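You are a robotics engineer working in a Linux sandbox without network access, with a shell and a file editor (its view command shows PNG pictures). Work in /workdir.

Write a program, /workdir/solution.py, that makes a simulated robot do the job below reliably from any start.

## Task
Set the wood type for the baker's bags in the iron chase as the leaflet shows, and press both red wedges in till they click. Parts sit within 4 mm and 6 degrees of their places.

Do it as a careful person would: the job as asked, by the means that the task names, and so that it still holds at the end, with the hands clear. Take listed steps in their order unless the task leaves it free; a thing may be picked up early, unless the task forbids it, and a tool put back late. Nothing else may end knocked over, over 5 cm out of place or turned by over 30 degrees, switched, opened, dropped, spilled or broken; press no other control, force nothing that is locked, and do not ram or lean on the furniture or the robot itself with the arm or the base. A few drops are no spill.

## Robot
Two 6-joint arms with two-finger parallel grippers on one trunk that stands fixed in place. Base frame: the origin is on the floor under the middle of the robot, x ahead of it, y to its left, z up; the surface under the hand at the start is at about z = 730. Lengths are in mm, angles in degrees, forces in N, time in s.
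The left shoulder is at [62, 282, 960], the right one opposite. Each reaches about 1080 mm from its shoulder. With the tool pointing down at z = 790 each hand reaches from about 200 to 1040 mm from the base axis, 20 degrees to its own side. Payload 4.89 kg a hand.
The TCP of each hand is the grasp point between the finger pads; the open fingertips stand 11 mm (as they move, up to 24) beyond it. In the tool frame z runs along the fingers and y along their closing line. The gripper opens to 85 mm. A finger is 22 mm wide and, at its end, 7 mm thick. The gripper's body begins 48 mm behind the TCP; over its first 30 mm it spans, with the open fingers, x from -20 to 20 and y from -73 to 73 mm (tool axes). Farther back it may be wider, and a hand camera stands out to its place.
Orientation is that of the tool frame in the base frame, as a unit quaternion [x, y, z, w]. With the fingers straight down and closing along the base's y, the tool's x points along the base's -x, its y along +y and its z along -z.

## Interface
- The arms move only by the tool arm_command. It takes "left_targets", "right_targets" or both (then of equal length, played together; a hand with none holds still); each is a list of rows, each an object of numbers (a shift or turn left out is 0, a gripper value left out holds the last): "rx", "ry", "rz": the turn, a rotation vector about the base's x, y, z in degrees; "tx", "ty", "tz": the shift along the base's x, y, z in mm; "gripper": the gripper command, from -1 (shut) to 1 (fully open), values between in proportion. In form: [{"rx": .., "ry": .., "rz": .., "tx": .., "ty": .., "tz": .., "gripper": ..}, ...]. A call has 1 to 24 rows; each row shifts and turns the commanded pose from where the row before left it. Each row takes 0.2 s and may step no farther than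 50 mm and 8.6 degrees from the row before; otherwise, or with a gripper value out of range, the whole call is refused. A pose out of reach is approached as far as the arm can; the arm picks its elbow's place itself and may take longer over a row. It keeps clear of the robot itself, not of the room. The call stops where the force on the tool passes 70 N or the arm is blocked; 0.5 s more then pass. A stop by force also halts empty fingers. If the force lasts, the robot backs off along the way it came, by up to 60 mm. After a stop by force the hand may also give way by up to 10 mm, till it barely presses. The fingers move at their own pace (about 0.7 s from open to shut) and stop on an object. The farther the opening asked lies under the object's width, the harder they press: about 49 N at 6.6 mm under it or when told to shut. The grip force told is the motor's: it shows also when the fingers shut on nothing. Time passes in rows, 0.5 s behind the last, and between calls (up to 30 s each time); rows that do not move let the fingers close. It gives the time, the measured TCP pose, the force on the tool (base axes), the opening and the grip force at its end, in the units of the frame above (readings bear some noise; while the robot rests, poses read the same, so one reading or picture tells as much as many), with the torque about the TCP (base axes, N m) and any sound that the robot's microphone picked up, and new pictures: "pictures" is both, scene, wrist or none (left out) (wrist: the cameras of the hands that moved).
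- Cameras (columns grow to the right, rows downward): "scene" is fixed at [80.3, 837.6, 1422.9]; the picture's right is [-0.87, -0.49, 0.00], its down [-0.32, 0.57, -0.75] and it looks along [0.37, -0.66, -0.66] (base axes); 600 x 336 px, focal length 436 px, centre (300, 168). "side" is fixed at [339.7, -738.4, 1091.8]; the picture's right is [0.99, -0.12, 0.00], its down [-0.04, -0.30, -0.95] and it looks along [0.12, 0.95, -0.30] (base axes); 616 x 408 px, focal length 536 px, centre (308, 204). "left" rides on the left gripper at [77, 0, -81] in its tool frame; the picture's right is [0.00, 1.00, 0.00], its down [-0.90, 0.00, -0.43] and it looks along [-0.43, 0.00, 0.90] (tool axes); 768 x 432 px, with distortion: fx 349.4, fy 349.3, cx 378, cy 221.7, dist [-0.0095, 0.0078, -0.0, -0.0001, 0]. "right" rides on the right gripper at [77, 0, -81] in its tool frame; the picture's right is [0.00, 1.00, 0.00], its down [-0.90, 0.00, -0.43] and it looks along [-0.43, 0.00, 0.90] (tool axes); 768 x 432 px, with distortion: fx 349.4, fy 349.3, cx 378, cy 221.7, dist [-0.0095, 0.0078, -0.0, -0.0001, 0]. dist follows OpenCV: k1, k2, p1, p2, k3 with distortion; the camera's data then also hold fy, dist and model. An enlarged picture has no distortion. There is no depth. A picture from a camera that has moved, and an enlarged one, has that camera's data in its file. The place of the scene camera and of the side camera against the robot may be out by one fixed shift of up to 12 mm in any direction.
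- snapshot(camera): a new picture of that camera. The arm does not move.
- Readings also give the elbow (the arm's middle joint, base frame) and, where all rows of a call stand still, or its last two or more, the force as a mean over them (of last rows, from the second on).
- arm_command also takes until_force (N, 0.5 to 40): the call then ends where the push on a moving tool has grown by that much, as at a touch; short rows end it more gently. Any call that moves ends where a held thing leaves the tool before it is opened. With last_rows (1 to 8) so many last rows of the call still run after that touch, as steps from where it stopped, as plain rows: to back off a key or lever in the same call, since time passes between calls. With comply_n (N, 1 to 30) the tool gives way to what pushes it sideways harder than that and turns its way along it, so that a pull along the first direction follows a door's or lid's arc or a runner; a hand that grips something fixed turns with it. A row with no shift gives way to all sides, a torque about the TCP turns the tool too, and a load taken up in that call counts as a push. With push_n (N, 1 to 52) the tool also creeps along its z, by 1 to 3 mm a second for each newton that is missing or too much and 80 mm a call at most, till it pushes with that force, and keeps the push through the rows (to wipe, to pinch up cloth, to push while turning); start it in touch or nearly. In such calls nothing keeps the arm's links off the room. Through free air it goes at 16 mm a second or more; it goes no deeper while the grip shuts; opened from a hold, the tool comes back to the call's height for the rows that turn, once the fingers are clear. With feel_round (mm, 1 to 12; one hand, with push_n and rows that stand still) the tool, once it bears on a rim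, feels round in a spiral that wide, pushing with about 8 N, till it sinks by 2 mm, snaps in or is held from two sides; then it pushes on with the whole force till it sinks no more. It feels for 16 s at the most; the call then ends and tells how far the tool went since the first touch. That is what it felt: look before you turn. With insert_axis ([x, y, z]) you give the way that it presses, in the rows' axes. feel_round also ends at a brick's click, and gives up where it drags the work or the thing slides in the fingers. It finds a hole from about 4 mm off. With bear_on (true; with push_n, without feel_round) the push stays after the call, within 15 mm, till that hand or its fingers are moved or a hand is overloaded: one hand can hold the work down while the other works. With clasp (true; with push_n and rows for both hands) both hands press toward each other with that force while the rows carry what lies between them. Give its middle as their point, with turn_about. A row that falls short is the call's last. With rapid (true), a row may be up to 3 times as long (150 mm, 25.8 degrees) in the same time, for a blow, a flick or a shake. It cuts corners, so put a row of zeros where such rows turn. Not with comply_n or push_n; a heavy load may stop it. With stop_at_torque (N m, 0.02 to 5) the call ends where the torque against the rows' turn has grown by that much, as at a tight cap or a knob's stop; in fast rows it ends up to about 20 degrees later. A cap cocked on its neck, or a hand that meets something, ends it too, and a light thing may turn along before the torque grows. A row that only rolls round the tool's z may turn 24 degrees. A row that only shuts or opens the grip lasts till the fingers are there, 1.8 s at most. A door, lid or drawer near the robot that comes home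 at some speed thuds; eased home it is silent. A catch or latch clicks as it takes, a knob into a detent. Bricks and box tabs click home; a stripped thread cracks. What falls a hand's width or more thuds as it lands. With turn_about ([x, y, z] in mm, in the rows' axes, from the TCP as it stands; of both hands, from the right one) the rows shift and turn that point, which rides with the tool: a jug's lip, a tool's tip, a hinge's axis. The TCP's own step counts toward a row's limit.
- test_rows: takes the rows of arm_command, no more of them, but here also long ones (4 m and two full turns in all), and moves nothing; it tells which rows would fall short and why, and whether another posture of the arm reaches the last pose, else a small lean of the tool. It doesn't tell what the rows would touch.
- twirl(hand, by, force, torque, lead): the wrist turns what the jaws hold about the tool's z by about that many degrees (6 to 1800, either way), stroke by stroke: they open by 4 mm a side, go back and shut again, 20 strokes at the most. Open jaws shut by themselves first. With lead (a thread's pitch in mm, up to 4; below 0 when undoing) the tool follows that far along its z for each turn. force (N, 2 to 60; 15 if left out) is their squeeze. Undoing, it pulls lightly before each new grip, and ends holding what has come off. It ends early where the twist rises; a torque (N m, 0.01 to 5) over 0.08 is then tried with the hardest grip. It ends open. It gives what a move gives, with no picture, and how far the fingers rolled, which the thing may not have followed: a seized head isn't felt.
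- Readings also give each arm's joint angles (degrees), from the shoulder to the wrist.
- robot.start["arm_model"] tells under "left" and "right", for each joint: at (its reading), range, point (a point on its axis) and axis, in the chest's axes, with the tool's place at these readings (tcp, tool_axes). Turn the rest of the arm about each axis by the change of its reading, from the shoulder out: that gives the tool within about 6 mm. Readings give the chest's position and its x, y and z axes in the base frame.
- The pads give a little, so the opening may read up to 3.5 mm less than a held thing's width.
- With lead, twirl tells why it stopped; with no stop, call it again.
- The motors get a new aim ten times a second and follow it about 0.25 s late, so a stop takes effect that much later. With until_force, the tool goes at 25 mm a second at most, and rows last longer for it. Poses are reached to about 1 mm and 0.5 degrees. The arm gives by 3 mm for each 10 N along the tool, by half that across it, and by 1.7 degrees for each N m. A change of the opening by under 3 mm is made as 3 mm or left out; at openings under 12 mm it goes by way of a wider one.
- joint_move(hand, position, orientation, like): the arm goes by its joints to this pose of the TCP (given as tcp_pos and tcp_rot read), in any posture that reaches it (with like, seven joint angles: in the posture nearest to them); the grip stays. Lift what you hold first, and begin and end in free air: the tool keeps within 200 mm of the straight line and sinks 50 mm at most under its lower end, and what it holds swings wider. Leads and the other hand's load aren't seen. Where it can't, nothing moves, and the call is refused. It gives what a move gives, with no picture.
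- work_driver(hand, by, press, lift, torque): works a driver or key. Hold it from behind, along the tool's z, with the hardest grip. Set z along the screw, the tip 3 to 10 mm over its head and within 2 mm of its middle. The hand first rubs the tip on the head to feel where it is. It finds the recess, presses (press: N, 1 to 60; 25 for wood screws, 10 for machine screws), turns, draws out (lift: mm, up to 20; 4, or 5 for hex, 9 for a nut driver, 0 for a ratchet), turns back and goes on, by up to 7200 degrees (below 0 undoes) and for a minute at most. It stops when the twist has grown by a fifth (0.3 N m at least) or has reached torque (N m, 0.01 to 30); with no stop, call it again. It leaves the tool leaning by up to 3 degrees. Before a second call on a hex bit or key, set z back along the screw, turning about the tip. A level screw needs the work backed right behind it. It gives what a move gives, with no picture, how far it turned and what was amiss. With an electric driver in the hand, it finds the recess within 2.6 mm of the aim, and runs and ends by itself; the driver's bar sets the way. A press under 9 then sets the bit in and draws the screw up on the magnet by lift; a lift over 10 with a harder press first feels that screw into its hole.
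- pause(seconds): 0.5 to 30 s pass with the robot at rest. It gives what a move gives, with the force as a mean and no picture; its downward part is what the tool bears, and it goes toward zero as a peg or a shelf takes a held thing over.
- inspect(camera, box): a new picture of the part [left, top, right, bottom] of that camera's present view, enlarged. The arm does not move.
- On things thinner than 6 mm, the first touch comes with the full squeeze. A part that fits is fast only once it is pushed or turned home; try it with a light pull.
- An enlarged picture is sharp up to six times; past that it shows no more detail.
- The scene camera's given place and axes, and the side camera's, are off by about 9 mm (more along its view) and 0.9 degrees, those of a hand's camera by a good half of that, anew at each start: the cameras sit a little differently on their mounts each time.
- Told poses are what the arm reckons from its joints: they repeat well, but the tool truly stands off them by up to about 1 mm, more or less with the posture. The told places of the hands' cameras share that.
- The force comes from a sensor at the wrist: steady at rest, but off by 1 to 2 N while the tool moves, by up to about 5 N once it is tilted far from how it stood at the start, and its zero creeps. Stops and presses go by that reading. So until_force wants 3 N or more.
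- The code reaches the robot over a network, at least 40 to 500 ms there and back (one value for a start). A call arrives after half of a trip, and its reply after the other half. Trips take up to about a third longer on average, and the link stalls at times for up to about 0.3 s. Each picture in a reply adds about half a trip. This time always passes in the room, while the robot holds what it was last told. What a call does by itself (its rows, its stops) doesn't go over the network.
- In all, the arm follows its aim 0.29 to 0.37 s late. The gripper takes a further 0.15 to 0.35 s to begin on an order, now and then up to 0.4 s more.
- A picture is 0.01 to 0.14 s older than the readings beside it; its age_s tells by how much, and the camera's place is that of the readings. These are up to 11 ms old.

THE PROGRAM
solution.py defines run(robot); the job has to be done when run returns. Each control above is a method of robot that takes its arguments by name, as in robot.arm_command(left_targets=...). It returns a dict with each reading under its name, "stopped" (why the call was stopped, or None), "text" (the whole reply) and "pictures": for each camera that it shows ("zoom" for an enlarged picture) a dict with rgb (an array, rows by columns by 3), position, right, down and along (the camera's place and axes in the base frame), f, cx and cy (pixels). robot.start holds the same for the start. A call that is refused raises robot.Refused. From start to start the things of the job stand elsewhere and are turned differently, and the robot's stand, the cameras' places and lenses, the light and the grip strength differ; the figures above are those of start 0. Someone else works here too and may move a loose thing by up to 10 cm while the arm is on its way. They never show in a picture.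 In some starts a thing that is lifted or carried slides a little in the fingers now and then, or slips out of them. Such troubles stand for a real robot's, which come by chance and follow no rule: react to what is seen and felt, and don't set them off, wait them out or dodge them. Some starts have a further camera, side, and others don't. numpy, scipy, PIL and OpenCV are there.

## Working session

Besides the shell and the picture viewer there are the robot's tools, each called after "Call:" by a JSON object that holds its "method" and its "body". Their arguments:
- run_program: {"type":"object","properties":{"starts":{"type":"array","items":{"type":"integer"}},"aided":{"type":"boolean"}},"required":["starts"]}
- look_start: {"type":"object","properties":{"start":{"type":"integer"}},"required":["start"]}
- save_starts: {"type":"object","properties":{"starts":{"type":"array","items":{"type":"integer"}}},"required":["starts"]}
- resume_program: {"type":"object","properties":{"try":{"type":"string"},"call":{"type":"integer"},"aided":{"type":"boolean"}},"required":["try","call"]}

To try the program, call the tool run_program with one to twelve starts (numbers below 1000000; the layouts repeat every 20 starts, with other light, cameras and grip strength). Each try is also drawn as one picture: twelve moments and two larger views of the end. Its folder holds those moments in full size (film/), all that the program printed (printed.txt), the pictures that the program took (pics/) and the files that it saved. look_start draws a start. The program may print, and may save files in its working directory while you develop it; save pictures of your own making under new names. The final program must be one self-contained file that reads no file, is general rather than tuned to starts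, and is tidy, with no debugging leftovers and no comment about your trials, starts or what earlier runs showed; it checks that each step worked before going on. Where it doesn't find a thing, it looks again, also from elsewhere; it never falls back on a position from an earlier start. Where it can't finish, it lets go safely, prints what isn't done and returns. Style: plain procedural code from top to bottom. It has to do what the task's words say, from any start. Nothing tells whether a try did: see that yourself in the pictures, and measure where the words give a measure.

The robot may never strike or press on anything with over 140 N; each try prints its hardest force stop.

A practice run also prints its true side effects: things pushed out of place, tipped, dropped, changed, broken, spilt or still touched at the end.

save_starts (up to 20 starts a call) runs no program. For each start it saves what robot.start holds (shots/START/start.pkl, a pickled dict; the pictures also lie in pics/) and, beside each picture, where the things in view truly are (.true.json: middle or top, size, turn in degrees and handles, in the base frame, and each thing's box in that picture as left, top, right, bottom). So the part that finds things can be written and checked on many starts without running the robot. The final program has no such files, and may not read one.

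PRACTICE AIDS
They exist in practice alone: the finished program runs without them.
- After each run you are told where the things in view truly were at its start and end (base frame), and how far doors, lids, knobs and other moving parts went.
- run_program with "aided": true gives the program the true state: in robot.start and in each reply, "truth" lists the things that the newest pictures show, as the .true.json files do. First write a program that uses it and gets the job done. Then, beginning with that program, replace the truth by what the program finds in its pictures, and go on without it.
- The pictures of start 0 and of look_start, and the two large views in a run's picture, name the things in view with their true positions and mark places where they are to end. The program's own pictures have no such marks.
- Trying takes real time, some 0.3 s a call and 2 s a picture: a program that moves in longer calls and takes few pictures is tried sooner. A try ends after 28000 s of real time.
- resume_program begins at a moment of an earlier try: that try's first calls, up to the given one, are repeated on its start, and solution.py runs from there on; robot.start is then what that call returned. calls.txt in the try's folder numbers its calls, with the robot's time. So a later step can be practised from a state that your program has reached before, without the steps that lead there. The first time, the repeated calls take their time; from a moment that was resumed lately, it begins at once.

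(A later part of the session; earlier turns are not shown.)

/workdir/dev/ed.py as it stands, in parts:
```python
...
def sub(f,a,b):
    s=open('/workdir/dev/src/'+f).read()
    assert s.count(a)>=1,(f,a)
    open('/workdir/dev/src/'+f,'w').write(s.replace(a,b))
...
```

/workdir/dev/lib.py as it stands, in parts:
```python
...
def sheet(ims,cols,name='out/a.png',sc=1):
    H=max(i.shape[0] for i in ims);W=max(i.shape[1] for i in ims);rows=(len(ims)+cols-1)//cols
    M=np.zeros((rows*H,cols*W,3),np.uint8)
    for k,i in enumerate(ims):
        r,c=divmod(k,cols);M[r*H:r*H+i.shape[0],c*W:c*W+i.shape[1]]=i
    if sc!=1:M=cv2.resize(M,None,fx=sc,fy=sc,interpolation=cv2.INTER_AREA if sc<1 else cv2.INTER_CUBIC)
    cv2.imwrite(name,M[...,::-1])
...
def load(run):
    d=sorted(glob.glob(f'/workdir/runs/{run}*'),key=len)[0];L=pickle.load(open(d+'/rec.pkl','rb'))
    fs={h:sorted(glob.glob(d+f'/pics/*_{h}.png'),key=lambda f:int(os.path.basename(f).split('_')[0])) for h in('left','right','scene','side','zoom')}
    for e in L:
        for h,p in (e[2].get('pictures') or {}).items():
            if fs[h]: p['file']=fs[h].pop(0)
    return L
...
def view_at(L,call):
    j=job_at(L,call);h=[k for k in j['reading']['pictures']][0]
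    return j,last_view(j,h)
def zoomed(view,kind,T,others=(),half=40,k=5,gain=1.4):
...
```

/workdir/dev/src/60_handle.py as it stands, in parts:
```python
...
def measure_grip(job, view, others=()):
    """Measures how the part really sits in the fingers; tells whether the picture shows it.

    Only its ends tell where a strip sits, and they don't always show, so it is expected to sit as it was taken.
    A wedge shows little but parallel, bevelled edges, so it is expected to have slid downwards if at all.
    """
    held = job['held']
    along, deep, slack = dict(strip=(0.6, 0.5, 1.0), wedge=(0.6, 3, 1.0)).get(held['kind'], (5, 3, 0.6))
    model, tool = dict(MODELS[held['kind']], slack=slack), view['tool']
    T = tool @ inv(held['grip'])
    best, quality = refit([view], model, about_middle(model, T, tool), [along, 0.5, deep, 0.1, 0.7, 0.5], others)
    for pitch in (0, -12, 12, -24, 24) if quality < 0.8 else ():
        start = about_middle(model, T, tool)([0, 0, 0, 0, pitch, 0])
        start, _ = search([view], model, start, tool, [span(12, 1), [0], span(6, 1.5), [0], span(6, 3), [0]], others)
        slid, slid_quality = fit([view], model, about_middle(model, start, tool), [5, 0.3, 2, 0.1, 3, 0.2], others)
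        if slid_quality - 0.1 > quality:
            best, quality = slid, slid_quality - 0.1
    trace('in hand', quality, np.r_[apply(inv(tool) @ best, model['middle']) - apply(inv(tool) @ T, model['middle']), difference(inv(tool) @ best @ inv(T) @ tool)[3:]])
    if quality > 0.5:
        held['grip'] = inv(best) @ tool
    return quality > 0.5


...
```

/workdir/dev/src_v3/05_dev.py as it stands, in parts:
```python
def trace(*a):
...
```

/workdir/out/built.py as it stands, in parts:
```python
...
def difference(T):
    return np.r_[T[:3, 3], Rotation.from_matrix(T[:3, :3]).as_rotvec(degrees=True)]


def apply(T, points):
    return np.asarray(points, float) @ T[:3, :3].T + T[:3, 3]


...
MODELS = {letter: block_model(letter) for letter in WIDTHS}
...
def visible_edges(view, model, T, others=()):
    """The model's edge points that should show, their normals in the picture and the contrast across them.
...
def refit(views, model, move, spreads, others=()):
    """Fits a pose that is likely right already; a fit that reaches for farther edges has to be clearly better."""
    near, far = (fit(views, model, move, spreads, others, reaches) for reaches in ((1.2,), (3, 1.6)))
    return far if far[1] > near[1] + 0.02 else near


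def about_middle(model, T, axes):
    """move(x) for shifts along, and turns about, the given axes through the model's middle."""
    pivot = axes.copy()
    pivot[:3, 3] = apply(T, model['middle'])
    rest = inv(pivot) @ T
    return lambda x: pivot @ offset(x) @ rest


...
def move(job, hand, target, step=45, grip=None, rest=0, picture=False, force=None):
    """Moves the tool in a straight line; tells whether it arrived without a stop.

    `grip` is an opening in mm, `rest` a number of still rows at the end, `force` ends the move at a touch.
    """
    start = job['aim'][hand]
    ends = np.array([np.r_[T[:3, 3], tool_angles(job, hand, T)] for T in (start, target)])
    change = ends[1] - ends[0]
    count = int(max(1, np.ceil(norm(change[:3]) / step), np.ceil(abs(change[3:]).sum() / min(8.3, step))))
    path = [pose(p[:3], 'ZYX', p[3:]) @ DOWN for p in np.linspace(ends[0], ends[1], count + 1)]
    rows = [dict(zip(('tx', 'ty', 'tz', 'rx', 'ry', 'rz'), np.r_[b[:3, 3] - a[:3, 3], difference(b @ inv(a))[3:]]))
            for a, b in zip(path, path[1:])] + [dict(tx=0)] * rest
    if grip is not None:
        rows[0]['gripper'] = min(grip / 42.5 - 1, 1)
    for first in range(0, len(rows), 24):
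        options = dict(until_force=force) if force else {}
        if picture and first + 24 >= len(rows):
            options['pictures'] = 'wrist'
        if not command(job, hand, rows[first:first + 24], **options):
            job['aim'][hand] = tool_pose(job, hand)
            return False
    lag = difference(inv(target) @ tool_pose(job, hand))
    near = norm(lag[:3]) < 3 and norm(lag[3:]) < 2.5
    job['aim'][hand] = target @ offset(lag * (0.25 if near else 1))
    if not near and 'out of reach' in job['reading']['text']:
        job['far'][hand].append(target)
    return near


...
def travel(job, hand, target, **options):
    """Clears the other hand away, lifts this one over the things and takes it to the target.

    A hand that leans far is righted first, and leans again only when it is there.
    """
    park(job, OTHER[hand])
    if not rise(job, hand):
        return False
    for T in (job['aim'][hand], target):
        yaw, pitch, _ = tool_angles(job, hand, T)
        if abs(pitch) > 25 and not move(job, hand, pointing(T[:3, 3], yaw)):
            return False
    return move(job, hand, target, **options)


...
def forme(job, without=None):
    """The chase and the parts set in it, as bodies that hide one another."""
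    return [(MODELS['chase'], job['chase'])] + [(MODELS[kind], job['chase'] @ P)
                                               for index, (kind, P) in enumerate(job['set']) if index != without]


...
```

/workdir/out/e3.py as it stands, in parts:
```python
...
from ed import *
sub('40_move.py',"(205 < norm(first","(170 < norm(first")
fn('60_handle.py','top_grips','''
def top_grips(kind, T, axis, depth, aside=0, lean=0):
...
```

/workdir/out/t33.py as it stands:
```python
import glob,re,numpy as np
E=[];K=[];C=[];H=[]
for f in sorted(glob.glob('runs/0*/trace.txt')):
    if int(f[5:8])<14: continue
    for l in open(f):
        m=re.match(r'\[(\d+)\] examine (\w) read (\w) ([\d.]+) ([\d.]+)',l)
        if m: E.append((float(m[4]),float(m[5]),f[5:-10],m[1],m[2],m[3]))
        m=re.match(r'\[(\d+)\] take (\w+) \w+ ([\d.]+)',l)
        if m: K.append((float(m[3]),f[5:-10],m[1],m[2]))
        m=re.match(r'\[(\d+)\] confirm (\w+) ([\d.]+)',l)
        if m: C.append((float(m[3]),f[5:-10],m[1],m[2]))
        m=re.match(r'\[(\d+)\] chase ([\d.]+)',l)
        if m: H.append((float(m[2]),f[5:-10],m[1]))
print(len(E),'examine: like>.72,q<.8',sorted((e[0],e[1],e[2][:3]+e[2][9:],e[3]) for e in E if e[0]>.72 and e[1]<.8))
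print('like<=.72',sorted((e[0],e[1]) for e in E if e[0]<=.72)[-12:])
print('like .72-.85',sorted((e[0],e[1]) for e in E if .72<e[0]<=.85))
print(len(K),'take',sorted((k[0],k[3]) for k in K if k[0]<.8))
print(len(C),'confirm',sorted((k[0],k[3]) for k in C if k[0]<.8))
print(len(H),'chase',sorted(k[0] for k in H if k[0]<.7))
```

Call:
{"method": "run_program", "body": {"starts": [1001,1109,1210,1311,1412,1515,1616,1719,1814,1918,2005,2117]}}

```text
start 1001: the program ran to its end; ended at 958 s after 373 calls; force stops 0; side effects: none; picture: runs/024_start1001/film.png
truly, at the start (base frame, mm): iron chase middle [680.0, 50.0, 742.0], turned -94.0 degrees; letter f block middle [869.0, 230.0, 742.0], turned -97.0 degrees; letter r block middle [490.0, 441.0, 742.0], turned -100.0 degrees; letter e block middle [512.0, -287.0, 742.0], turned 71.0 degrees; letter s block middle [640.0, -198.0, 742.0], turned -78.0 degrees; letter h block middle [441.0, -129.0, 742.0], turned 21.0 degrees; spacer strip middle [693.0, 263.0, 737.0], turned -16.0 degrees; letter b block middle [481.0, 67.0, 742.0], turned -123.0 degrees; letter r block middle [839.0, 99.0, 742.0], turned 176.0 degrees; letter e block middle [846.0, 175.0, 742.0], turned -25.0 degrees; letter a block middle [802.0, -198.0, 742.0], turned 174.0 degrees; letter d block middle [557.0, 258.0, 742.0], turned 175.0 degrees; spacer strip middle [770.0, -108.0, 737.0], turned -152.0 degrees; locking wedge middle [794.0, 424.0, 737.0], turned -108.0 degrees; locking wedge middle [710.0, -274.0, 737.0], turned 23.0 degrees; letter p block middle [590.0, -105.0, 742.0], turned -94.0 degrees
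truly, at the end (base frame, mm): iron chase middle [680.0, 50.0, 742.0], turned -94.0 degrees; letter f block middle [719.0, -9.0, 754.0], turned -94.0 degrees; letter r block middle [664.0, 23.0, 754.0], turned -94.0 degrees; letter e block middle [722.0, 44.0, 754.0], turned -94.0 degrees; letter s block middle [724.0, 70.0, 754.0], turned -94.0 degrees; letter h block middle [726.0, 99.0, 754.0], turned -94.0 degrees; spacer strip middle [637.0, 53.0, 749.0], turned -94.0 degrees; letter b block middle [662.0, -4.0, 754.0], turned -94.0 degrees; letter r block middle [720.0, 17.0, 754.0], turned -94.0 degrees; letter e block middle [665.0, 49.0, 754.0], turned -94.0 degrees; letter a block middle [667.0, 76.0, 754.0], turned -94.0 degrees; letter d block middle [669.0, 104.0, 754.0], turned -94.0 degrees; spacer strip middle [694.0, 49.0, 749.0], turned -94.0 degrees; locking wedge middle [624.0, 89.0, 753.0], turned 86.0 degrees; locking wedge middle [619.0, 19.0, 753.0], turned 86.0 degrees
FRESH BREAD is set, and both wedges have clicked in.

start 1109: the program ran to its end; ended at 988 s after 389 calls; force stops 0; side effects: none; picture: runs/024_start1109/film.png
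truly, at the start (base frame, mm): iron chase middle [636.0, -50.0, 742.0], turned -90.0 degrees; letter f block middle [415.0, 327.0, 742.0], turned 98.0 degrees; letter r block middle [404.0, -7.0, 742.0], turned -139.0 degrees; letter e block middle [702.0, -231.0, 742.0], turned 177.0 degrees; letter s block middle [471.0, -47.0, 742.0], turned -10.0 degrees; letter h block middle [506.0, -403.0, 742.0], turned -167.0 degrees; spacer strip middle [618.0, 209.0, 737.0], turned -166.0 degrees; letter b block middle [630.0, 324.0, 742.0], turned 55.0 degrees; letter r block middle [685.0, 88.0, 742.0], turned 98.0 degrees; letter e block middle [779.0, -100.0, 742.0], turned -15.0 degrees; letter a block middle [763.0, -220.0, 742.0], turned 149.0 degrees; letter d block middle [724.0, 312.0, 742.0], turned -122.0 degrees; spacer strip middle [711.0, -347.0, 737.0], turned 140.0 degrees; locking wedge middle [663.0, 139.0, 737.0], turned 27.0 degrees; locking wedge middle [456.0, -236.0, 737.0], turned -126.0 degrees; letter n block middle [618.0, -205.0, 742.0], turned -88.0 degrees
truly, at the end (base frame, mm): iron chase middle [636.0, -50.0, 742.0], turned -90.0 degrees; letter f block middle [678.0, -107.0, 754.0], turned -90.0 degrees; letter r block middle [678.0, -80.0, 754.0], turned -90.0 degrees; letter e block middle [621.0, -52.0, 754.0], turned -90.0 degrees; letter s block middle [678.0, -27.0, 754.0], turned -90.0 degrees; letter h block middle [678.0, 2.0, 754.0], turned 90.0 degrees; spacer strip middle [649.0, -49.0, 749.0], turned -90.0 degrees; letter b block middle [621.0, -106.0, 754.0], turned -90.0 degrees; letter r block middle [621.0, -79.0, 754.0], turned -90.0 degrees; letter e block middle [678.0, -53.0, 754.0], turned -90.0 degrees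; letter a block middle [621.0, -25.0, 754.0], turned -90.0 degrees; letter d block middle [621.0, 3.0, 754.0], turned -90.0 degrees; spacer strip middle [592.0, -49.0, 749.0], turned -90.0 degrees; locking wedge middle [577.0, -85.0, 753.0], turned 90.0 degrees; locking wedge middle [577.0, -15.0, 753.0], turned 90.0 degrees; letter p block middle [540.0, -205.0, 742.0], turned -94.0 degrees
Trying again: the wedge is no longer where it was.
FRESH BREAD is set, and both wedges have clicked in.

start 1210: the program ran to its end; ended at 1181 s after 458 calls; force stops 0; side effects: none; picture: runs/024_start1210/film.png
truly, at the start (base frame, mm): iron chase middle [687.0, -136.0, 742.0], turned -178.0 degrees; letter f block middle [522.0, 155.0, 742.0], turned 121.0 degrees; letter r block middle [374.0, 281.0, 742.0], turned 126.0 degrees; letter e block middle [487.0, -431.0, 742.0], turned 176.0 degrees; letter s block middle [441.0, -202.0, 742.0], turned 12.0 degrees; letter h block middle [395.0, -394.0, 742.0], turned -120.0 degrees; spacer strip middle [693.0, 71.0, 737.0], turned -154.0 degrees; letter b block middle [530.0, 226.0, 742.0], turned 163.0 degrees; letter r block middle [483.0, -93.0, 742.0], turned 30.0 degrees; letter e block middle [426.0, 73.0, 742.0], turned 31.0 degrees; letter a block middle [600.0, -572.0, 742.0], turned 67.0 degrees; letter d block middle [584.0, -6.0, 742.0], turned -30.0 degrees; spacer strip middle [543.0, -419.0, 737.0], turned -76.0 degrees; locking wedge middle [539.0, 56.0, 737.0], turned 128.0 degrees; locking wedge middle [602.0, -345.0, 737.0], turned 81.0 degrees; letter n block middle [568.0, -255.0, 742.0], turned -88.0 degrees
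truly, at the end (base frame, mm): iron chase middle [687.0, -136.0, 742.0], turned -178.0 degrees; letter f block middle [632.0, -180.0, 754.0], turned -178.0 degrees; letter r block middle [657.0, -122.0, 754.0], turned -178.0 degrees; letter e block middle [684.0, -121.0, 754.0], turned -178.0 degrees; letter s block middle [711.0, -177.0, 754.0], turned -178.0 degrees; letter h block middle [740.0, -176.0, 754.0], turned -178.0 degrees; spacer strip middle [688.0, -150.0, 749.0], turned -178.0 degrees; letter b block middle [630.0, -124.0, 754.0], turned -178.0 degrees; letter r block middle [658.0, -179.0, 754.0], turned -178.0 degrees; letter e block middle [685.0, -178.0, 754.0], turned -178.0 degrees; letter a block middle [711.0, -120.0, 754.0], turned -178.0 degrees; letter d block middle [739.0, -119.0, 754.0], turned -178.0 degrees; spacer strip middle [685.0, -92.0, 749.0], turned -178.0 degrees; locking wedge middle [650.0, -79.0, 753.0], turned 2.0 degrees; locking wedge middle [720.0, -76.0, 753.0], turned -178.0 degrees; letter p block middle [490.0, -255.0, 742.0], turned -94.0 degrees
Trying again: the wedge is no longer where it was.
Trying again: the part has slid in the fingers.
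FRESH BREAD is set, and both wedges have clicked in.

start 1311: the program ran to its end; ended at 992 s after 400 calls; force stops 0; side effects: none; picture: runs/024_start1311/film.png
truly, at the start (base frame, mm): iron chase middle [816.0, -43.0, 742.0], turned -162.0 degrees; letter f block middle [668.0, 363.0, 742.0], turned -7.0 degrees; letter r block middle [588.0, 214.0, 742.0], turned -2.0 degrees; letter e block middle [541.0, -14.0, 742.0], turned 19.0 degrees; letter s block middle [880.0, -235.0, 742.0], turned 122.0 degrees; letter h block middle [664.0, -153.0, 742.0], turned 92.0 degrees; spacer strip middle [851.0, 294.0, 737.0], turned 171.0 degrees; letter b block middle [586.0, 356.0, 742.0], turned -144.0 degrees; letter r block middle [799.0, 166.0, 742.0], turned 130.0 degrees; letter e block middle [613.0, -77.0, 742.0], turned -11.0 degrees; letter a block middle [642.0, -304.0, 742.0], turned -83.0 degrees; letter d block middle [763.0, 234.0, 742.0], turned -153.0 degrees; spacer strip middle [617.0, -359.0, 737.0], turned -178.0 degrees; locking wedge middle [638.0, 138.0, 737.0], turned 148.0 degrees; locking wedge middle [637.0, -480.0, 737.0], turned 7.0 degrees; letter p block middle [640.0, -205.0, 742.0], turned -94.0 degrees
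truly, at the end (base frame, mm): iron chase middle [816.0, -43.0, 742.0], turned -162.0 degrees; letter f block middle [775.0, -101.0, 754.0], turned -162.0 degrees; letter r block middle [800.0, -93.0, 754.0], turned -162.0 degrees; letter e block middle [825.0, -85.0, 754.0], turned -162.0 degrees; letter s block middle [850.0, -76.0, 754.0], turned 18.0 degrees; letter h block middle [878.0, -68.0, 754.0], turned 18.0 degrees; spacer strip middle [803.0, -2.0, 749.0], turned 18.0 degrees; letter b block middle [758.0, -47.0, 754.0], turned -162.0 degrees; letter r block middle [784.0, -38.0, 754.0], turned -162.0 degrees; letter e block middle [809.0, -30.0, 754.0], turned -162.0 degrees; letter a block middle [835.0, -22.0, 754.0], turned -162.0 degrees; letter d block middle [862.0, -13.0, 754.0], turned -162.0 degrees; spacer strip middle [820.0, -56.0, 749.0], turned -162.0 degrees; locking wedge middle [764.0, 2.0, 753.0], turned 19.0 degrees; locking wedge middle [831.0, 23.0, 753.0], turned -163.0 degrees; letter p block middle [640.0, -205.0, 742.0], turned -94.0 degrees
FRESH BREAD is set, and both wedges have clicked in.

start 1412: the program ran to its end; ended at 1024 s after 388 calls; force stops 0; side effects: none; picture: runs/024_start1412/film.png
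truly, at the start (base frame, mm): iron chase middle [729.0, -32.0, 742.0], turned 13.0 degrees; letter f block middle [467.0, 354.0, 742.0], turned 64.0 degrees; letter r block middle [627.0, 207.0, 742.0], turned 56.0 degrees; letter e block middle [498.0, -99.0, 742.0], turned -68.0 degrees; letter s block middle [567.0, -275.0, 742.0], turned 159.0 degrees; letter h block middle [731.0, -354.0, 742.0], turned 130.0 degrees; spacer strip middle [656.0, 135.0, 737.0], turned 10.0 degrees; letter b block middle [644.0, 307.0, 742.0], turned -11.0 degrees; letter r block middle [734.0, 322.0, 742.0], turned -51.0 degrees; letter e block middle [377.0, 157.0, 742.0], turned 154.0 degrees; letter a block middle [390.0, -206.0, 742.0], turned -63.0 degrees; letter d block middle [857.0, 172.0, 742.0], turned 68.0 degrees; spacer strip middle [634.0, -316.0, 737.0], turned 99.0 degrees; locking wedge middle [457.0, 248.0, 737.0], turned -133.0 degrees; locking wedge middle [819.0, -179.0, 737.0], turned -134.0 degrees; letter p block middle [540.0, -205.0, 742.0], turned -94.0 degrees
truly, at the end (base frame, mm): iron chase middle [729.0, -32.0, 742.0], turned 13.0 degrees; letter f block middle [775.0, 21.0, 754.0], turned 13.0 degrees; letter r block middle [749.0, 16.0, 754.0], turned 13.0 degrees; letter e block middle [723.0, 10.0, 754.0], turned 13.0 degrees; letter s block middle [697.0, 4.0, 754.0], turned -167.0 degrees; letter h block middle [669.0, -2.0, 754.0], turned -167.0 degrees; spacer strip middle [726.0, -19.0, 749.0], turned -167.0 degrees; letter b block middle [787.0, -34.0, 754.0], turned 13.0 degrees; letter r block middle [760.0, -40.0, 754.0], turned 13.0 degrees; letter e block middle [734.0, -46.0, 754.0], turned 13.0 degrees; letter a block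 middle [708.0, -52.0, 754.0], turned 13.0 degrees; letter d block middle [680.0, -58.0, 754.0], turned 13.0 degrees; spacer strip middle [738.0, -76.0, 749.0], turned 13.0 degrees; locking wedge middle [776.0, -82.0, 753.0], turned -167.0 degrees; locking wedge middle [707.0, -97.0, 753.0], turned -168.0 degrees; letter p block middle [540.0, -205.0, 742.0], turned -94.0 degrees
Trying again: the strip is no longer where it was.
FRESH BREAD is set, and both wedges have clicked in.

start 1515: the program ran to its end; ended at 1021 s after 395 calls; force stops 0; side effects: none; picture: runs/024_start1515/film.png
truly, at the start (base frame, mm): iron chase middle [676.0, -11.0, 742.0], turned -178.0 degrees; letter f block middle [691.0, 245.0, 742.0], turned 45.0 degrees; letter r block middle [618.0, 231.0, 742.0], turned 22.0 degrees; letter e block middle [523.0, -2.0, 742.0], turned -13.0 degrees; letter s block middle [525.0, -457.0, 742.0], turned -64.0 degrees; letter h block middle [344.0, -206.0, 742.0], turned -52.0 degrees; spacer strip middle [426.0, 120.0, 737.0], turned 148.0 degrees; letter b block middle [542.0, 120.0, 742.0], turned -100.0 degrees; letter r block middle [552.0, 402.0, 742.0], turned -54.0 degrees; letter e block middle [409.0, 321.0, 742.0], turned 136.0 degrees; letter a block middle [544.0, -299.0, 742.0], turned 75.0 degrees; letter d block middle [718.0, 154.0, 742.0], turned -48.0 degrees; spacer strip middle [733.0, -227.0, 737.0], turned 80.0 degrees; locking wedge middle [516.0, 207.0, 737.0], turned -30.0 degrees; locking wedge middle [517.0, -124.0, 737.0], turned 73.0 degrees; letter n block middle [568.0, -205.0, 742.0], turned -88.0 degrees
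truly, at the end (base frame, mm): iron chase middle [676.0, -11.0, 742.0], turned -178.0 degrees; letter f block middle [620.0, -55.0, 754.0], turned -178.0 degrees; letter r block middle [647.0, -54.0, 754.0], turned -178.0 degrees; letter e block middle [673.0, -53.0, 754.0], turned -178.0 degrees; letter s block middle [700.0, -52.0, 754.0], turned -178.0 degrees; letter h block middle [729.0, -51.0, 754.0], turned -178.0 degrees; spacer strip middle [675.0, -25.0, 749.0], turned 2.0 degrees; letter b block middle [619.0, 2.0, 754.0], turned -178.0 degrees; letter r block middle [647.0, 3.0, 754.0], turned -178.0 degrees; letter e block middle [673.0, 4.0, 754.0], turned -178.0 degrees; letter a block middle [700.0, 5.0, 754.0], turned -178.0 degrees; letter d block middle [728.0, 6.0, 754.0], turned -178.0 degrees; spacer strip middle [675.0, 33.0, 749.0], turned 2.0 degrees; locking wedge middle [709.0, 49.0, 753.0], turned -178.0 degrees; locking wedge middle [639.0, 47.0, 753.0], turned -178.0 degrees; letter p block middle [490.0, -205.0, 742.0], turned -94.0 degrees
FRESH BREAD is set, and both wedges have clicked in.

start 1616: the program ran to its end; ended at 1064 s after 416 calls; force stops 0; side effects: none; picture: runs/024_start1616/film.png
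truly, at the start (base frame, mm): iron chase middle [598.0, -32.0, 742.0], turned -179.0 degrees; letter f block middle [673.0, 202.0, 742.0], turned 162.0 degrees; letter r block middle [779.0, 219.0, 742.0], turned 111.0 degrees; letter e block middle [743.0, -26.0, 742.0], turned -158.0 degrees; letter s block middle [781.0, -114.0, 742.0], turned -64.0 degrees; letter h block middle [495.0, -295.0, 742.0], turned -152.0 degrees; spacer strip middle [816.0, 319.0, 737.0], turned -146.0 degrees; letter b block middle [692.0, 409.0, 742.0], turned 121.0 degrees; letter r block middle [794.0, 25.0, 742.0], turned 178.0 degrees; letter e block middle [699.0, 124.0, 742.0], turned -89.0 degrees; letter a block middle [616.0, -254.0, 742.0], turned 85.0 degrees; letter d block middle [484.0, 158.0, 742.0], turned -59.0 degrees; spacer strip middle [840.0, -311.0, 737.0], turned -116.0 degrees; locking wedge middle [846.0, 170.0, 737.0], turned -162.0 degrees; locking wedge middle [677.0, -265.0, 737.0], turned 74.0 degrees; letter p block middle [640.0, -155.0, 742.0], turned -94.0 degrees
truly, at the end (base frame, mm): iron chase middle [598.0, -32.0, 742.0], turned -179.0 degrees; letter f block middle [542.0, -75.0, 754.0], turned -179.0 degrees; letter r block middle [569.0, -75.0, 754.0], turned -179.0 degrees; letter e block middle [595.0, -17.0, 754.0], turned -179.0 degrees; letter s block middle [622.0, -73.0, 754.0], turned -179.0 degrees; letter h block middle [651.0, -73.0, 754.0], turned 1.0 degrees; spacer strip middle [597.0, -46.0, 749.0], turned 1.0 degrees; letter b block middle [542.0, -18.0, 754.0], turned -179.0 degrees; letter r block middle [569.0, -18.0, 754.0], turned -179.0 degrees; letter e block middle [595.0, -74.0, 754.0], turned -179.0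 degrees; letter a block middle [622.0, -17.0, 754.0], turned -179.0 degrees; letter d block middle [651.0, -16.0, 754.0], turned -179.0 degrees; spacer strip middle [598.0, 12.0, 749.0], turned -179.0 degrees; locking wedge middle [632.0, 28.0, 753.0], turned 2.0 degrees; locking wedge middle [562.0, 26.0, 753.0], turned 2.0 degrees
Trying again: the letter R is no longer where it was.
Trying again: the way is blocked.
FRESH BREAD is set, and both wedges have clicked in.

start 1719: the program ran to its end; ended at 942 s after 381 calls; force stops 0; side effects: none; picture: runs/024_start1719/film.png
truly, at the start (base frame, mm): iron chase middle [645.0, -128.0, 742.0], turned -3.0 degrees; letter f block middle [411.0, -146.0, 742.0], turned -104.0 degrees; letter r block middle [498.0, 8.0, 742.0], turned -65.0 degrees; letter e block middle [711.0, -381.0, 742.0], turned -22.0 degrees; letter s block middle [655.0, -411.0, 742.0], turned 25.0 degrees; letter h block middle [578.0, 58.0, 742.0], turned -11.0 degrees; spacer strip middle [652.0, 70.0, 737.0], turned -105.0 degrees; letter b block middle [453.0, 70.0, 742.0], turned -172.0 degrees; letter r block middle [501.0, 231.0, 742.0], turned -112.0 degrees; letter e block middle [425.0, 165.0, 742.0], turned 177.0 degrees; letter a block middle [648.0, -312.0, 742.0], turned -119.0 degrees; letter d block middle [610.0, 238.0, 742.0], turned -13.0 degrees; spacer strip middle [330.0, -246.0, 737.0], turned 54.0 degrees; locking wedge middle [732.0, 180.0, 737.0], turned -26.0 degrees; locking wedge middle [572.0, -497.0, 737.0], turned -154.0 degrees; letter n block middle [568.0, -255.0, 742.0], turned -88.0 degrees
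truly, at the end (base frame, mm): iron chase middle [645.0, -128.0, 742.0], turned -3.0 degrees; letter f block middle [703.0, -89.0, 754.0], turned -3.0 degrees; letter r block middle [677.0, -87.0, 754.0], turned -3.0 degrees; letter e block middle [646.0, -143.0, 754.0], turned -3.0 degrees; letter s block middle [624.0, -85.0, 754.0], turned -3.0 degrees; letter h block middle [595.0, -83.0, 754.0], turned -3.0 degrees; spacer strip middle [645.0, -114.0, 749.0], turned -3.0 degrees; letter b block middle [700.0, -145.0, 754.0], turned -3.0 degrees; letter r block middle [673.0, -144.0, 754.0], turned -3.0 degrees; letter e block middle [650.0, -86.0, 754.0], turned -3.0 degrees; letter a block middle [619.0, -141.0, 754.0], turned -3.0 degrees; letter d block middle [591.0, -140.0, 754.0], turned -3.0 degrees; spacer strip middle [642.0, -172.0, 749.0], turned -3.0 degrees; locking wedge middle [677.0, -188.0, 753.0], turned -3.0 degrees; locking wedge middle [607.0, -185.0, 753.0], turned 177.0 degrees; letter p block middle [490.0, -255.0, 742.0], turned -94.0 degrees
FRESH BREAD is set, and both wedges have clicked in.

start 1814: the program ran to its end; ended at 1113 s after 397 calls; force stops 0; side effects: none; picture: runs/024_start1814/film.png
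truly, at the start (base frame, mm): iron chase middle [466.0, 0.0, 742.0], turned -95.0 degrees; letter f block middle [465.0, 182.0, 742.0], turned 52.0 degrees; letter r block middle [396.0, 342.0, 742.0], turned -19.0 degrees; letter e block middle [663.0, 24.0, 742.0], turned -8.0 degrees; letter s block middle [410.0, -372.0, 742.0], turned 62.0 degrees; letter h block middle [688.0, -256.0, 742.0], turned -39.0 degrees; spacer strip middle [538.0, 344.0, 737.0], turned 104.0 degrees; letter b block middle [616.0, 111.0, 742.0], turned -155.0 degrees; letter r block middle [723.0, 68.0, 742.0], turned -126.0 degrees; letter e block middle [590.0, -96.0, 742.0], turned -4.0 degrees; letter a block middle [394.0, -228.0, 742.0], turned 19.0 degrees; letter d block middle [387.0, 154.0, 742.0], turned 21.0 degrees; spacer strip middle [588.0, -510.0, 737.0], turned -85.0 degrees; locking wedge middle [673.0, 216.0, 737.0], turned -8.0 degrees; locking wedge middle [632.0, -222.0, 737.0], turned 104.0 degrees; letter p block middle [490.0, -205.0, 742.0], turned -94.0 degrees
truly, at the end (base frame, mm): iron chase middle [466.0, 0.0, 742.0], turned -95.0 degrees; letter f block middle [503.0, -60.0, 754.0], turned -95.0 degrees; letter r block middle [448.0, -28.0, 754.0], turned -95.0 degrees; letter e block middle [451.0, -1.0, 754.0], turned -95.0 degrees; letter s block middle [509.0, 19.0, 754.0], turned 85.0 degrees; letter h block middle [512.0, 48.0, 754.0], turned -95.0 degrees; spacer strip middle [479.0, -2.0, 749.0], turned 85.0 degrees; letter b block middle [446.0, -55.0, 754.0], turned -95.0 degrees; letter r block middle [505.0, -34.0, 754.0], turned -95.0 degrees; letter e block middle [507.0, -7.0, 754.0], turned -95.0 degrees; letter a block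 middle [453.0, 26.0, 754.0], turned -95.0 degrees; letter d block middle [455.0, 54.0, 754.0], turned -95.0 degrees; spacer strip middle [422.0, 4.0, 749.0], turned 85.0 degrees; locking wedge middle [410.0, 40.0, 753.0], turned -95.0 degrees; locking wedge middle [404.0, -30.0, 753.0], turned 85.0 degrees; letter p block middle [490.0, -205.0, 742.0], turned -94.0 degrees
Trying again: the letter F is no longer where it was.
FRESH BREAD is set, and both wedges have clicked in.

start 1918: the program ran to its end; ended at 1134 s after 395 calls; force stops 0; side effects: none; picture: runs/024_start1918/film.png
truly, at the start (base frame, mm): iron chase middle [551.0, 9.0, 742.0], turned 178.0 degrees; letter f block middle [378.0, 93.0, 742.0], turned 37.0 degrees; letter r block middle [781.0, 121.0, 742.0], turned -157.0 degrees; letter e block middle [431.0, -246.0, 742.0], turned -49.0 degrees; letter s block middle [558.0, -266.0, 742.0], turned 120.0 degrees; letter h block middle [683.0, -200.0, 742.0], turned 130.0 degrees; spacer strip middle [625.0, 284.0, 737.0], turned -178.0 degrees; letter b block middle [699.0, 418.0, 742.0], turned -25.0 degrees; letter r block middle [741.0, -73.0, 742.0], turned 32.0 degrees; letter e block middle [718.0, 113.0, 742.0], turned -22.0 degrees; letter a block middle [613.0, -410.0, 742.0], turned -123.0 degrees; letter d block middle [570.0, 194.0, 742.0], turned -158.0 degrees; spacer strip middle [696.0, -303.0, 737.0], turned 23.0 degrees; locking wedge middle [408.0, 358.0, 737.0], turned 135.0 degrees; locking wedge middle [762.0, -155.0, 737.0], turned -43.0 degrees; letter p block middle [540.0, -155.0, 742.0], turned -94.0 degrees
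truly, at the end (base frame, mm): iron chase middle [551.0, 9.0, 742.0], turned 178.0 degrees; letter f block middle [493.0, -31.0, 754.0], turned 178.0 degrees; letter r block middle [523.0, 25.0, 754.0], turned 178.0 degrees; letter e block middle [550.0, 24.0, 754.0], turned 178.0 degrees; letter s block middle [572.0, -34.0, 754.0], turned -2.0 degrees; letter h block middle [601.0, -35.0, 754.0], turned -2.0 degrees; spacer strip middle [550.0, -5.0, 749.0], turned 178.0 degrees; letter b block middle [496.0, 26.0, 754.0], turned 178.0 degrees; letter r block middle [519.0, -32.0, 754.0], turned 178.0 degrees; letter e block middle [546.0, -33.0, 754.0], turned 178.0 degrees; letter a block middle [577.0, 23.0, 754.0], turned 178.0 degrees; letter d block middle [605.0, 21.0, 754.0], turned 178.0 degrees; spacer strip middle [554.0, 53.0, 749.0], turned -2.0 degrees; locking wedge middle [589.0, 66.0, 753.0], turned -2.0 degrees; locking wedge middle [519.0, 69.0, 753.0], turned -2.0 degrees; letter p block middle [540.0, -155.0, 742.0], turned -94.0 degrees
FRESH BREAD is set, and both wedges have clicked in.

start 2005: the program ran to its end; ended at 992 s after 403 calls; force stops 0; side effects: none; picture: runs/024_start2005/film.png
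truly, at the start (base frame, mm): iron chase middle [595.0, 27.0, 742.0], turned 4.0 degrees; letter f block middle [529.0, 212.0, 742.0], turned 148.0 degrees; letter r block middle [607.0, 275.0, 742.0], turned 72.0 degrees; letter e block middle [573.0, -340.0, 742.0], turned -110.0 degrees; letter s block middle [353.0, -141.0, 742.0], turned -118.0 degrees; letter h block middle [733.0, -32.0, 742.0], turned 165.0 degrees; spacer strip middle [770.0, 307.0, 737.0], turned -110.0 degrees; letter b block middle [618.0, 169.0, 742.0], turned 71.0 degrees; letter r block middle [556.0, 466.0, 742.0], turned -94.0 degrees; letter e block middle [757.0, 129.0, 742.0], turned 5.0 degrees; letter a block middle [484.0, -210.0, 742.0], turned 115.0 degrees; letter d block middle [542.0, 347.0, 742.0], turned -69.0 degrees; spacer strip middle [671.0, -285.0, 737.0], turned -88.0 degrees; locking wedge middle [653.0, 421.0, 737.0], turned 102.0 degrees; locking wedge middle [778.0, -178.0, 737.0], turned -14.0 degrees; leaflet middle [957.0, 120.0, 863.0], turned -89.0 degrees
truly, at the end (base frame, mm): iron chase middle [595.0, 27.0, 742.0], turned 4.0 degrees; letter f block middle [649.0, 73.0, 754.0], turned 4.0 degrees; letter r block middle [622.0, 71.0, 754.0], turned 4.0 degrees; letter e block middle [599.0, 12.0, 754.0], turned 4.0 degrees; letter s block middle [569.0, 67.0, 754.0], turned -176.0 degrees; letter h block middle [540.0, 65.0, 754.0], turned -176.0 degrees; spacer strip middle [598.0, -17.0, 749.0], turned -176.0 degrees; letter b block middle [652.0, 16.0, 754.0], turned 4.0 degrees; letter r block middle [625.0, 14.0, 754.0], turned 4.0 degrees; letter e block middle [596.0, 69.0, 754.0], turned 4.0 degrees; letter a block middle [572.0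, 10.0, 754.0], turned 4.0 degrees; letter d block middle [543.0, 8.0, 754.0], turned 4.0 degrees; spacer strip middle [593.0, 41.0, 749.0], turned 4.0 degrees; locking wedge middle [565.0, -34.0, 753.0], turned 4.0 degrees; locking wedge middle [635.0, -29.0, 753.0], turned -176.0 degrees
Trying again: the letter B is no longer where it was.
FRESH BREAD is set, and both wedges have clicked in.

start 2117: the program ran to its end; ended at 1010 s after 404 calls; force stops 0; side effects: none; picture: runs/024_start2117/film.png
truly, at the start (base frame, mm): iron chase middle [655.0, -66.0, 742.0], turned 5.0 degrees; letter f block middle [549.0, 331.0, 742.0], turned -114.0 degrees; letter r block middle [635.0, 162.0, 742.0], turned 172.0 degrees; letter e block middle [536.0, -287.0, 742.0], turned -42.0 degrees; letter s block middle [414.0, -261.0, 742.0], turned -123.0 degrees; letter h block middle [323.0, -363.0, 742.0], turned 40.0 degrees; spacer strip middle [677.0, 324.0, 737.0], turned 141.0 degrees; letter b block middle [690.0, 70.0, 742.0], turned 166.0 degrees; letter r block middle [547.0, 74.0, 742.0], turned 130.0 degrees; letter e block middle [500.0, -114.0, 742.0], turned 23.0 degrees; letter a block middle [636.0, -219.0, 742.0], turned -63.0 degrees; letter d block middle [461.0, 308.0, 742.0], turned -13.0 degrees; spacer strip middle [515.0, -539.0, 737.0], turned 114.0 degrees; locking wedge middle [397.0, 37.0, 737.0], turned -50.0 degrees; locking wedge middle [669.0, -492.0, 737.0], turned 32.0 degrees; leaflet middle [871.0, 37.0, 863.0], turned -89.0 degrees
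truly, at the end (base frame, mm): iron chase middle [655.0, -66.0, 742.0], turned 5.0 degrees; letter f block middle [708.0, -19.0, 754.0], turned 5.0 degrees; letter r block middle [685.0, -78.0, 754.0], turned 5.0 degrees; letter e block middle [659.0, -80.0, 754.0], turned 5.0 degrees; letter s block middle [628.0, -26.0, 754.0], turned -175.0 degrees; letter h block middle [600.0, -29.0, 754.0], turned -175.0 degrees; spacer strip middle [654.0, -52.0, 749.0], turned 5.0 degrees; letter b block middle [712.0, -75.0, 754.0], turned 5.0 degrees; letter r block middle [681.0, -21.0, 754.0], turned 5.0 degrees; letter e block middle [655.0, -24.0, 754.0], turned 5.0 degrees; letter a block middle [632.0, -83.0, 754.0], turned 5.0 degrees; letter d block middle [604.0, -85.0, 754.0], turned 5.0 degrees; spacer strip middle [659.0, -109.0, 749.0], turned 5.0 degrees; locking wedge middle [695.0, -121.0, 753.0], turned -175.0 degrees; locking wedge middle [626.0, -128.0, 753.0], turned -174.0 degrees; letter p block middle [490.0, -205.0, 742.0], turned -94.0 degrees
FRESH BREAD is set, and both wedges have clicked in.
```

```bash
cd /workdir && grep -B5 -A5 "has slid" runs/024_start1210/trace.txt | cut -c1-170; echo ====; grep -B6 -A6 "way is blocked" runs/024_start1616/trace.txt | cut -c1-230; python out/t33.py | tail -3 | cut -c1-600
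```

```text
[303] down [ 1.12  0.3  -0.59  0.03  0.04 -0.01]
[308] examine wedge [(0.85, 1), (0.85, 1), (0.53, 0), (0.46, 0), (0.32, 0), (0.57, -1), (0.57, -1), (0.38, 0), (0.86, 1), (0.86, 1), (0.2, 0), (0.27, 0)] [517.17  10.26 7
[312] take wedge right 0.94 [-1.33  0.37 -0.01  0.   -0.   -0.91]
[315] gripped 29.90 30.00 46.40 [ 0.12 -0.22 -1.01  0.29 -0.15  0.24]
[318] in hand 0.81 [  1.39   0.    -6.49  -0.   -29.72  -0.  ]
[318] MISHAP the part has slid in the fingers
[323] in hand 1.00 [ 0.   -0.    0.06  0.   -0.   -0.01]
[325] down [ 3.97  0.93 -6.53  0.    0.04 -0.1 ]
[331] examine wedge [(0.99, 0), (0.64, 0), (0.48, 0), (0.51, 0), (0.6, 0), (0.63, 0), (0.42, 0), (0.44, 1), (0.44, 1), (0.99, 0), (0.47, 0), (0.24, -1)] [ 513.3    12.79 
[333] take wedge left 0.92 [-0.17 -0.    0.06  0.    0.1   0.  ]
[336] gripped 29.90 30.00 46.60 [-0.77 -0.06 -0.7  -0.05 -0.1   0.2 ]
====
[151] lower [ 1.2 -6.3] 0.30 -> [ 1.22 -6.44  0.5  -0.   -0.    0.05] None
[166] pinpoint strip 0.90 [  -0.23   13.3     1.26    1.85   -0.01 -179.82] edges [0.91, 0.85, 0.87, 0.87] [-0.99 -0.12 -1.63 -0.01 -1.18  0.  ]
[166] error strip [ 0.79 -0.08 -0.35  0.   -0.    0.17]
[169] examine B read B 0.90 0.99 [692.74 409.61 730.11  -0.    -0.   121.16]
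[171] take B left 0.97 [-0.03  0.44  0.02 -0.   -0.    0.03]
[174] gripped 42.00 42.00 42.90 [0.4  0.22 0.72 0.06 0.1  0.01]
[177] MISHAP the way is blocked
[179] in hand 0.93 [ 0.34  0.1  -0.39  0.   -0.14 -0.02]
[182] down [-0.3   0.38 -0.61  0.14 -0.16  0.07]
[186] examine B read B 0.96 0.97 [420.73  10.48 730.11  -0.    -0.   -28.65]
[190] take B right 1.00 [ 0.04  0.15  0.02  0.   -0.   -0.07]
[193] gripped 42.00 42.00 43.10 [ 0.18  0.03 -0.28 -0.03 -0.11 -0.12]
[197] in hand 0.97 [ 0.23  0.31 -0.57  0.   -0.25 -0.03]
1032 take [(0.0, 'B'), (0.0, 'B'), (0.0, 'B'), (0.0, 'B'), (0.0, 'E'), (0.0, 'E'), (0.0, 'F'), (0.0, 'F'), (0.0, 'F'), (0.0, 'H'), (0.0, 'R'), (0.0, 'R'), (0.0, 'R'), (0.0, 'R'), (0.0, 'R'), (0.0, 'R'), (0.0, 'R'), (0.0, 'S'), (0.0, 'S'), (0.0, 'S'), (0.0, 'strip'), (0.0, 'wedge'), (0.0, 'wedge'), (0.0, 'wedge'), (0.68, 'wedge'), (0.68, 'wedge'), (0.72, 'wedge'), (0.75, 'wedge'), (0.76, 'E'), (0.77, 'wedge')]
614 confirm [(0.61, 'wedge'), (0.63, 'wedge'), (0.65, 'wedge'), (0.71, 'wedge'), (0.73, 'wedge'), (0.73, 'wedge'), (0.74, 'E'), (0.74, 'wedge'), (0.76, 'E'), (0.76, 'E'), (0.76, 'wedge'), (0.76, 'wedge'), (0.76, 'wedge'), (0.79, 'D')]
1447 chase [0.19, 0.3, 0.32, 0.34, 0.34, 0.36, 0.39, 0.39, 0.39, 0.4, 0.41, 0.42, 0.43, 0.44, 0.48, 0.5, 0.51, 0.53, 0.54, 0.55, 0.55, 0.56, 0.57, 0.57, 0.59, 0.59, 0.59, 0.59, 0.6, 0.6, 0.6, 0.61, 0.61, 0.62, 0.64, 0.64, 0.64, 0.64, 0.68, 0.68, 0.68, 0.69]
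```

```bash
cd /workdir && cat > out/t34.py <<'E'
import sys; sys.path.insert(0,'dev')
from lib import *
L=load('024_start1616')
for c in (175,176,177): print(c,L[c][2]['stopped'],L[c][2]['left_tcp_pos'],L[c][2]['left_ft_force'],L[c][2]['text'][:260].replace('\n',' | '),str(L[c][1])[-160:])
L=load('024_start1210');j,v=view_at(L,318);held=j['held'];T=v['tool']@inv(held['grip']);m=MODELS['wedge']
print(refit([v],dict(m,slack=1.),about_middle(m,T,v['tool']),[.6,.5,3,.1,.7,.5],forme(j))[1])
j2=dict(j,held=dict(held));measure_grip(j2,v,forme(j))
sheet([zoomed(v,'wedge',T,forme(j),half=60,k=3),zoomed(v,'wedge',v['tool']@inv(j2['held']['grip']),forme(j),half=60,k=3)],2)
E
python out/t34.py
```

```text
175 None [692.2, 409.0, 825.6] [-0.4, 0.7, -1.0] t: 474.2 | left_tcp_pos: [692.2, 409.0, 825.6] | left_tcp_rot: [0.872, -0.49, 0.001, 0.0] | left_ft_force: [-0.4, 0.7, -1.0] | left_ft_torque: [-0.07, -0.05, 0.03] | left_opening: 42.0 | left_grip_force: 42.9 | left_joint angles: [-11.3, 31.3, 0.0, 99.5, 130.7, 89.9, 110.0] 740694820786e-15}, {'tx': 0.0, 'ty': 0.0, 'tz': 20.269508848518285, 'rx': 3.143210482765936e-18, 'ry': -1.0734072452790722e-18, 'rz': -3.7911740694820786e-15}]}
176 None [593.8, 130.6, 825.2] [0.5, 1.4, -1.0] t: 479.8 | left_tcp_pos: [593.8, 130.6, 825.2] | left_tcp_rot: [0.597, 0.802, 0.001, 0.0] | left_ft_force: [0.5, 1.4, -1.0] | left_ft_torque: [-0.18, 0.09, 0.03] | left_opening: 42.0 | left_grip_force: 42.6 | left_joint angles: [15.8, 28.7, 0.0, 104.0, 132.7, 90.1, -57.6] | l .068741315604825, 'ty': -11.552020902137656, 'tz': 0.0033783783783292165, 'rx': 0.0016655424903391021, 'ry': -8.670586549476598e-05, 'rz': -8.107368911259448}]}
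177 None [539.8, -20.6, 825.4] [-0.3, 0.9, -0.2] t: 483.1 | left_tcp_pos: [539.8, -20.6, 825.4] | left_tcp_rot: [1.0, 0.013, 0.0, -0.001] | left_ft_force: [-0.3, 0.9, -0.2] | left_ft_torque: [-0.11, -0.03, 0.0] | left_opening: 42.0 | left_grip_force: 42.7 | left_joint angles: [30.7, 33.3, 0.0, 95.8, 129.1, 90.1, -147.8] | l 068741315604711, 'ty': -11.552020902137674, 'tz': 0.0033783783783292165, 'rx': -0.0005257708948236844, 'ry': -0.0015827552480836811, 'rz': -8.107369143202918}]}
0.7310159463201872
in hand 0.81 [  1.39   0.    -6.49  -0.   -29.72  -0.  ]
```

View /workdir/out/a.png

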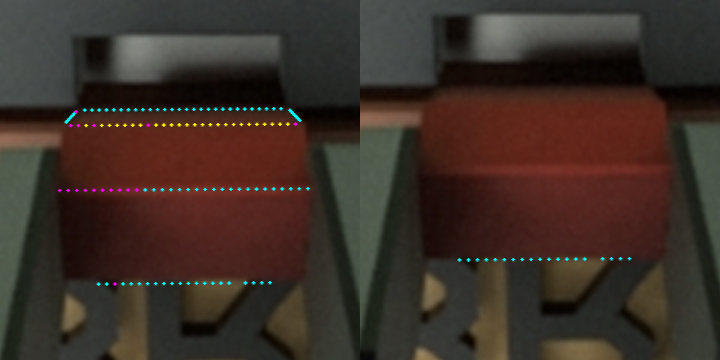

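```bash
cd /workdir && python - <<'E'
import sys; sys.path.insert(0,'dev')
from ed import *
sub('60_handle.py',"""    for pitch in (0, -12, 12, -24, 24) if quality < 0.8 else ():
""","""    usual = max(len(visible_edges(view, model, T, others)['points']), 1)
    for pitch in (0, -12, 12, -24, 24) if quality < 0.65 else ():
""")
sub('60_handle.py',"""        if slid_quality - 0.1 > quality:
""","""        slid_quality *= min(1, 1.3 * len(visible_edges(view, model, slid, others)['points']) / usual)
        if slid_quality - 0.1 > quality:
""")
sub('40_move.py',"""    A hand that leans far is righted first, and leans again only when it is there.
""","""    A hand that leans far is righted first, and leans again only when it is there. One that a long swing has
    left a little off its target goes the rest of the way.
""")
sub('40_move.py',"""            return False
    return move(job, hand, target, **options)
""","""            return False
    return move(job, hand, target, **options) or not job['reading']['stopped'] and move(job, hand, target, **options)
""")
E
cat > out/t35.py <<'E'
import sys,re; sys.path.insert(0,'dev')
import lib
from lib import *
lib.trace=lambda *a:None
n=0
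for f in sorted(glob.glob('runs/0*/trace.txt')):
    if int(f[5:8])<16: continue
    calls=[int(m[1]) for l in open(f) for m in [re.match(r'\[(\d+)\] in hand ([\d.]+) \[(.*)\]',l)] if m and (float(m[2])<.8 or abs(np.array(m[3].split(),float)[4])>2)]
    if not calls: continue
    L=load(f[5:-10])
    for c in calls:
        j,v=view_at(L,c)
        if not j['held']: continue
        m=MODELS[j['held']['kind']];T=v['tool']@inv(j['held']['grip']);j2=dict(j,held=dict(j['held']));ok=measure_grip(j2,v,forme(j))
        B=v['tool']@inv(j2['held']['grip']);n+=1
        d=np.r_[(apply(B,m['middle'])-apply(T,m['middle']))@v['tool'][:3,:3],difference(B@inv(T))[3:]@v['tool'][:3,:3]]
        if not ok or abs(d).max()>2: print(f[5:-10],c,j['held']['kind'],ok,d.round(1))
print(n)
E
python out/t35.py; python dev/build.py out/built.py
```

```text
021_start0 239 B False [ 0.  0.  0. -0. -0. -0.]
021_start0 244 B False [ 0.  0.  0.  0. -0.  0.]
021_start5 444 D True [ 3.2 -0.1 -0.7 -0.   9.6  0. ]
20
undefined []
unused ['run']
long [] 1843
```

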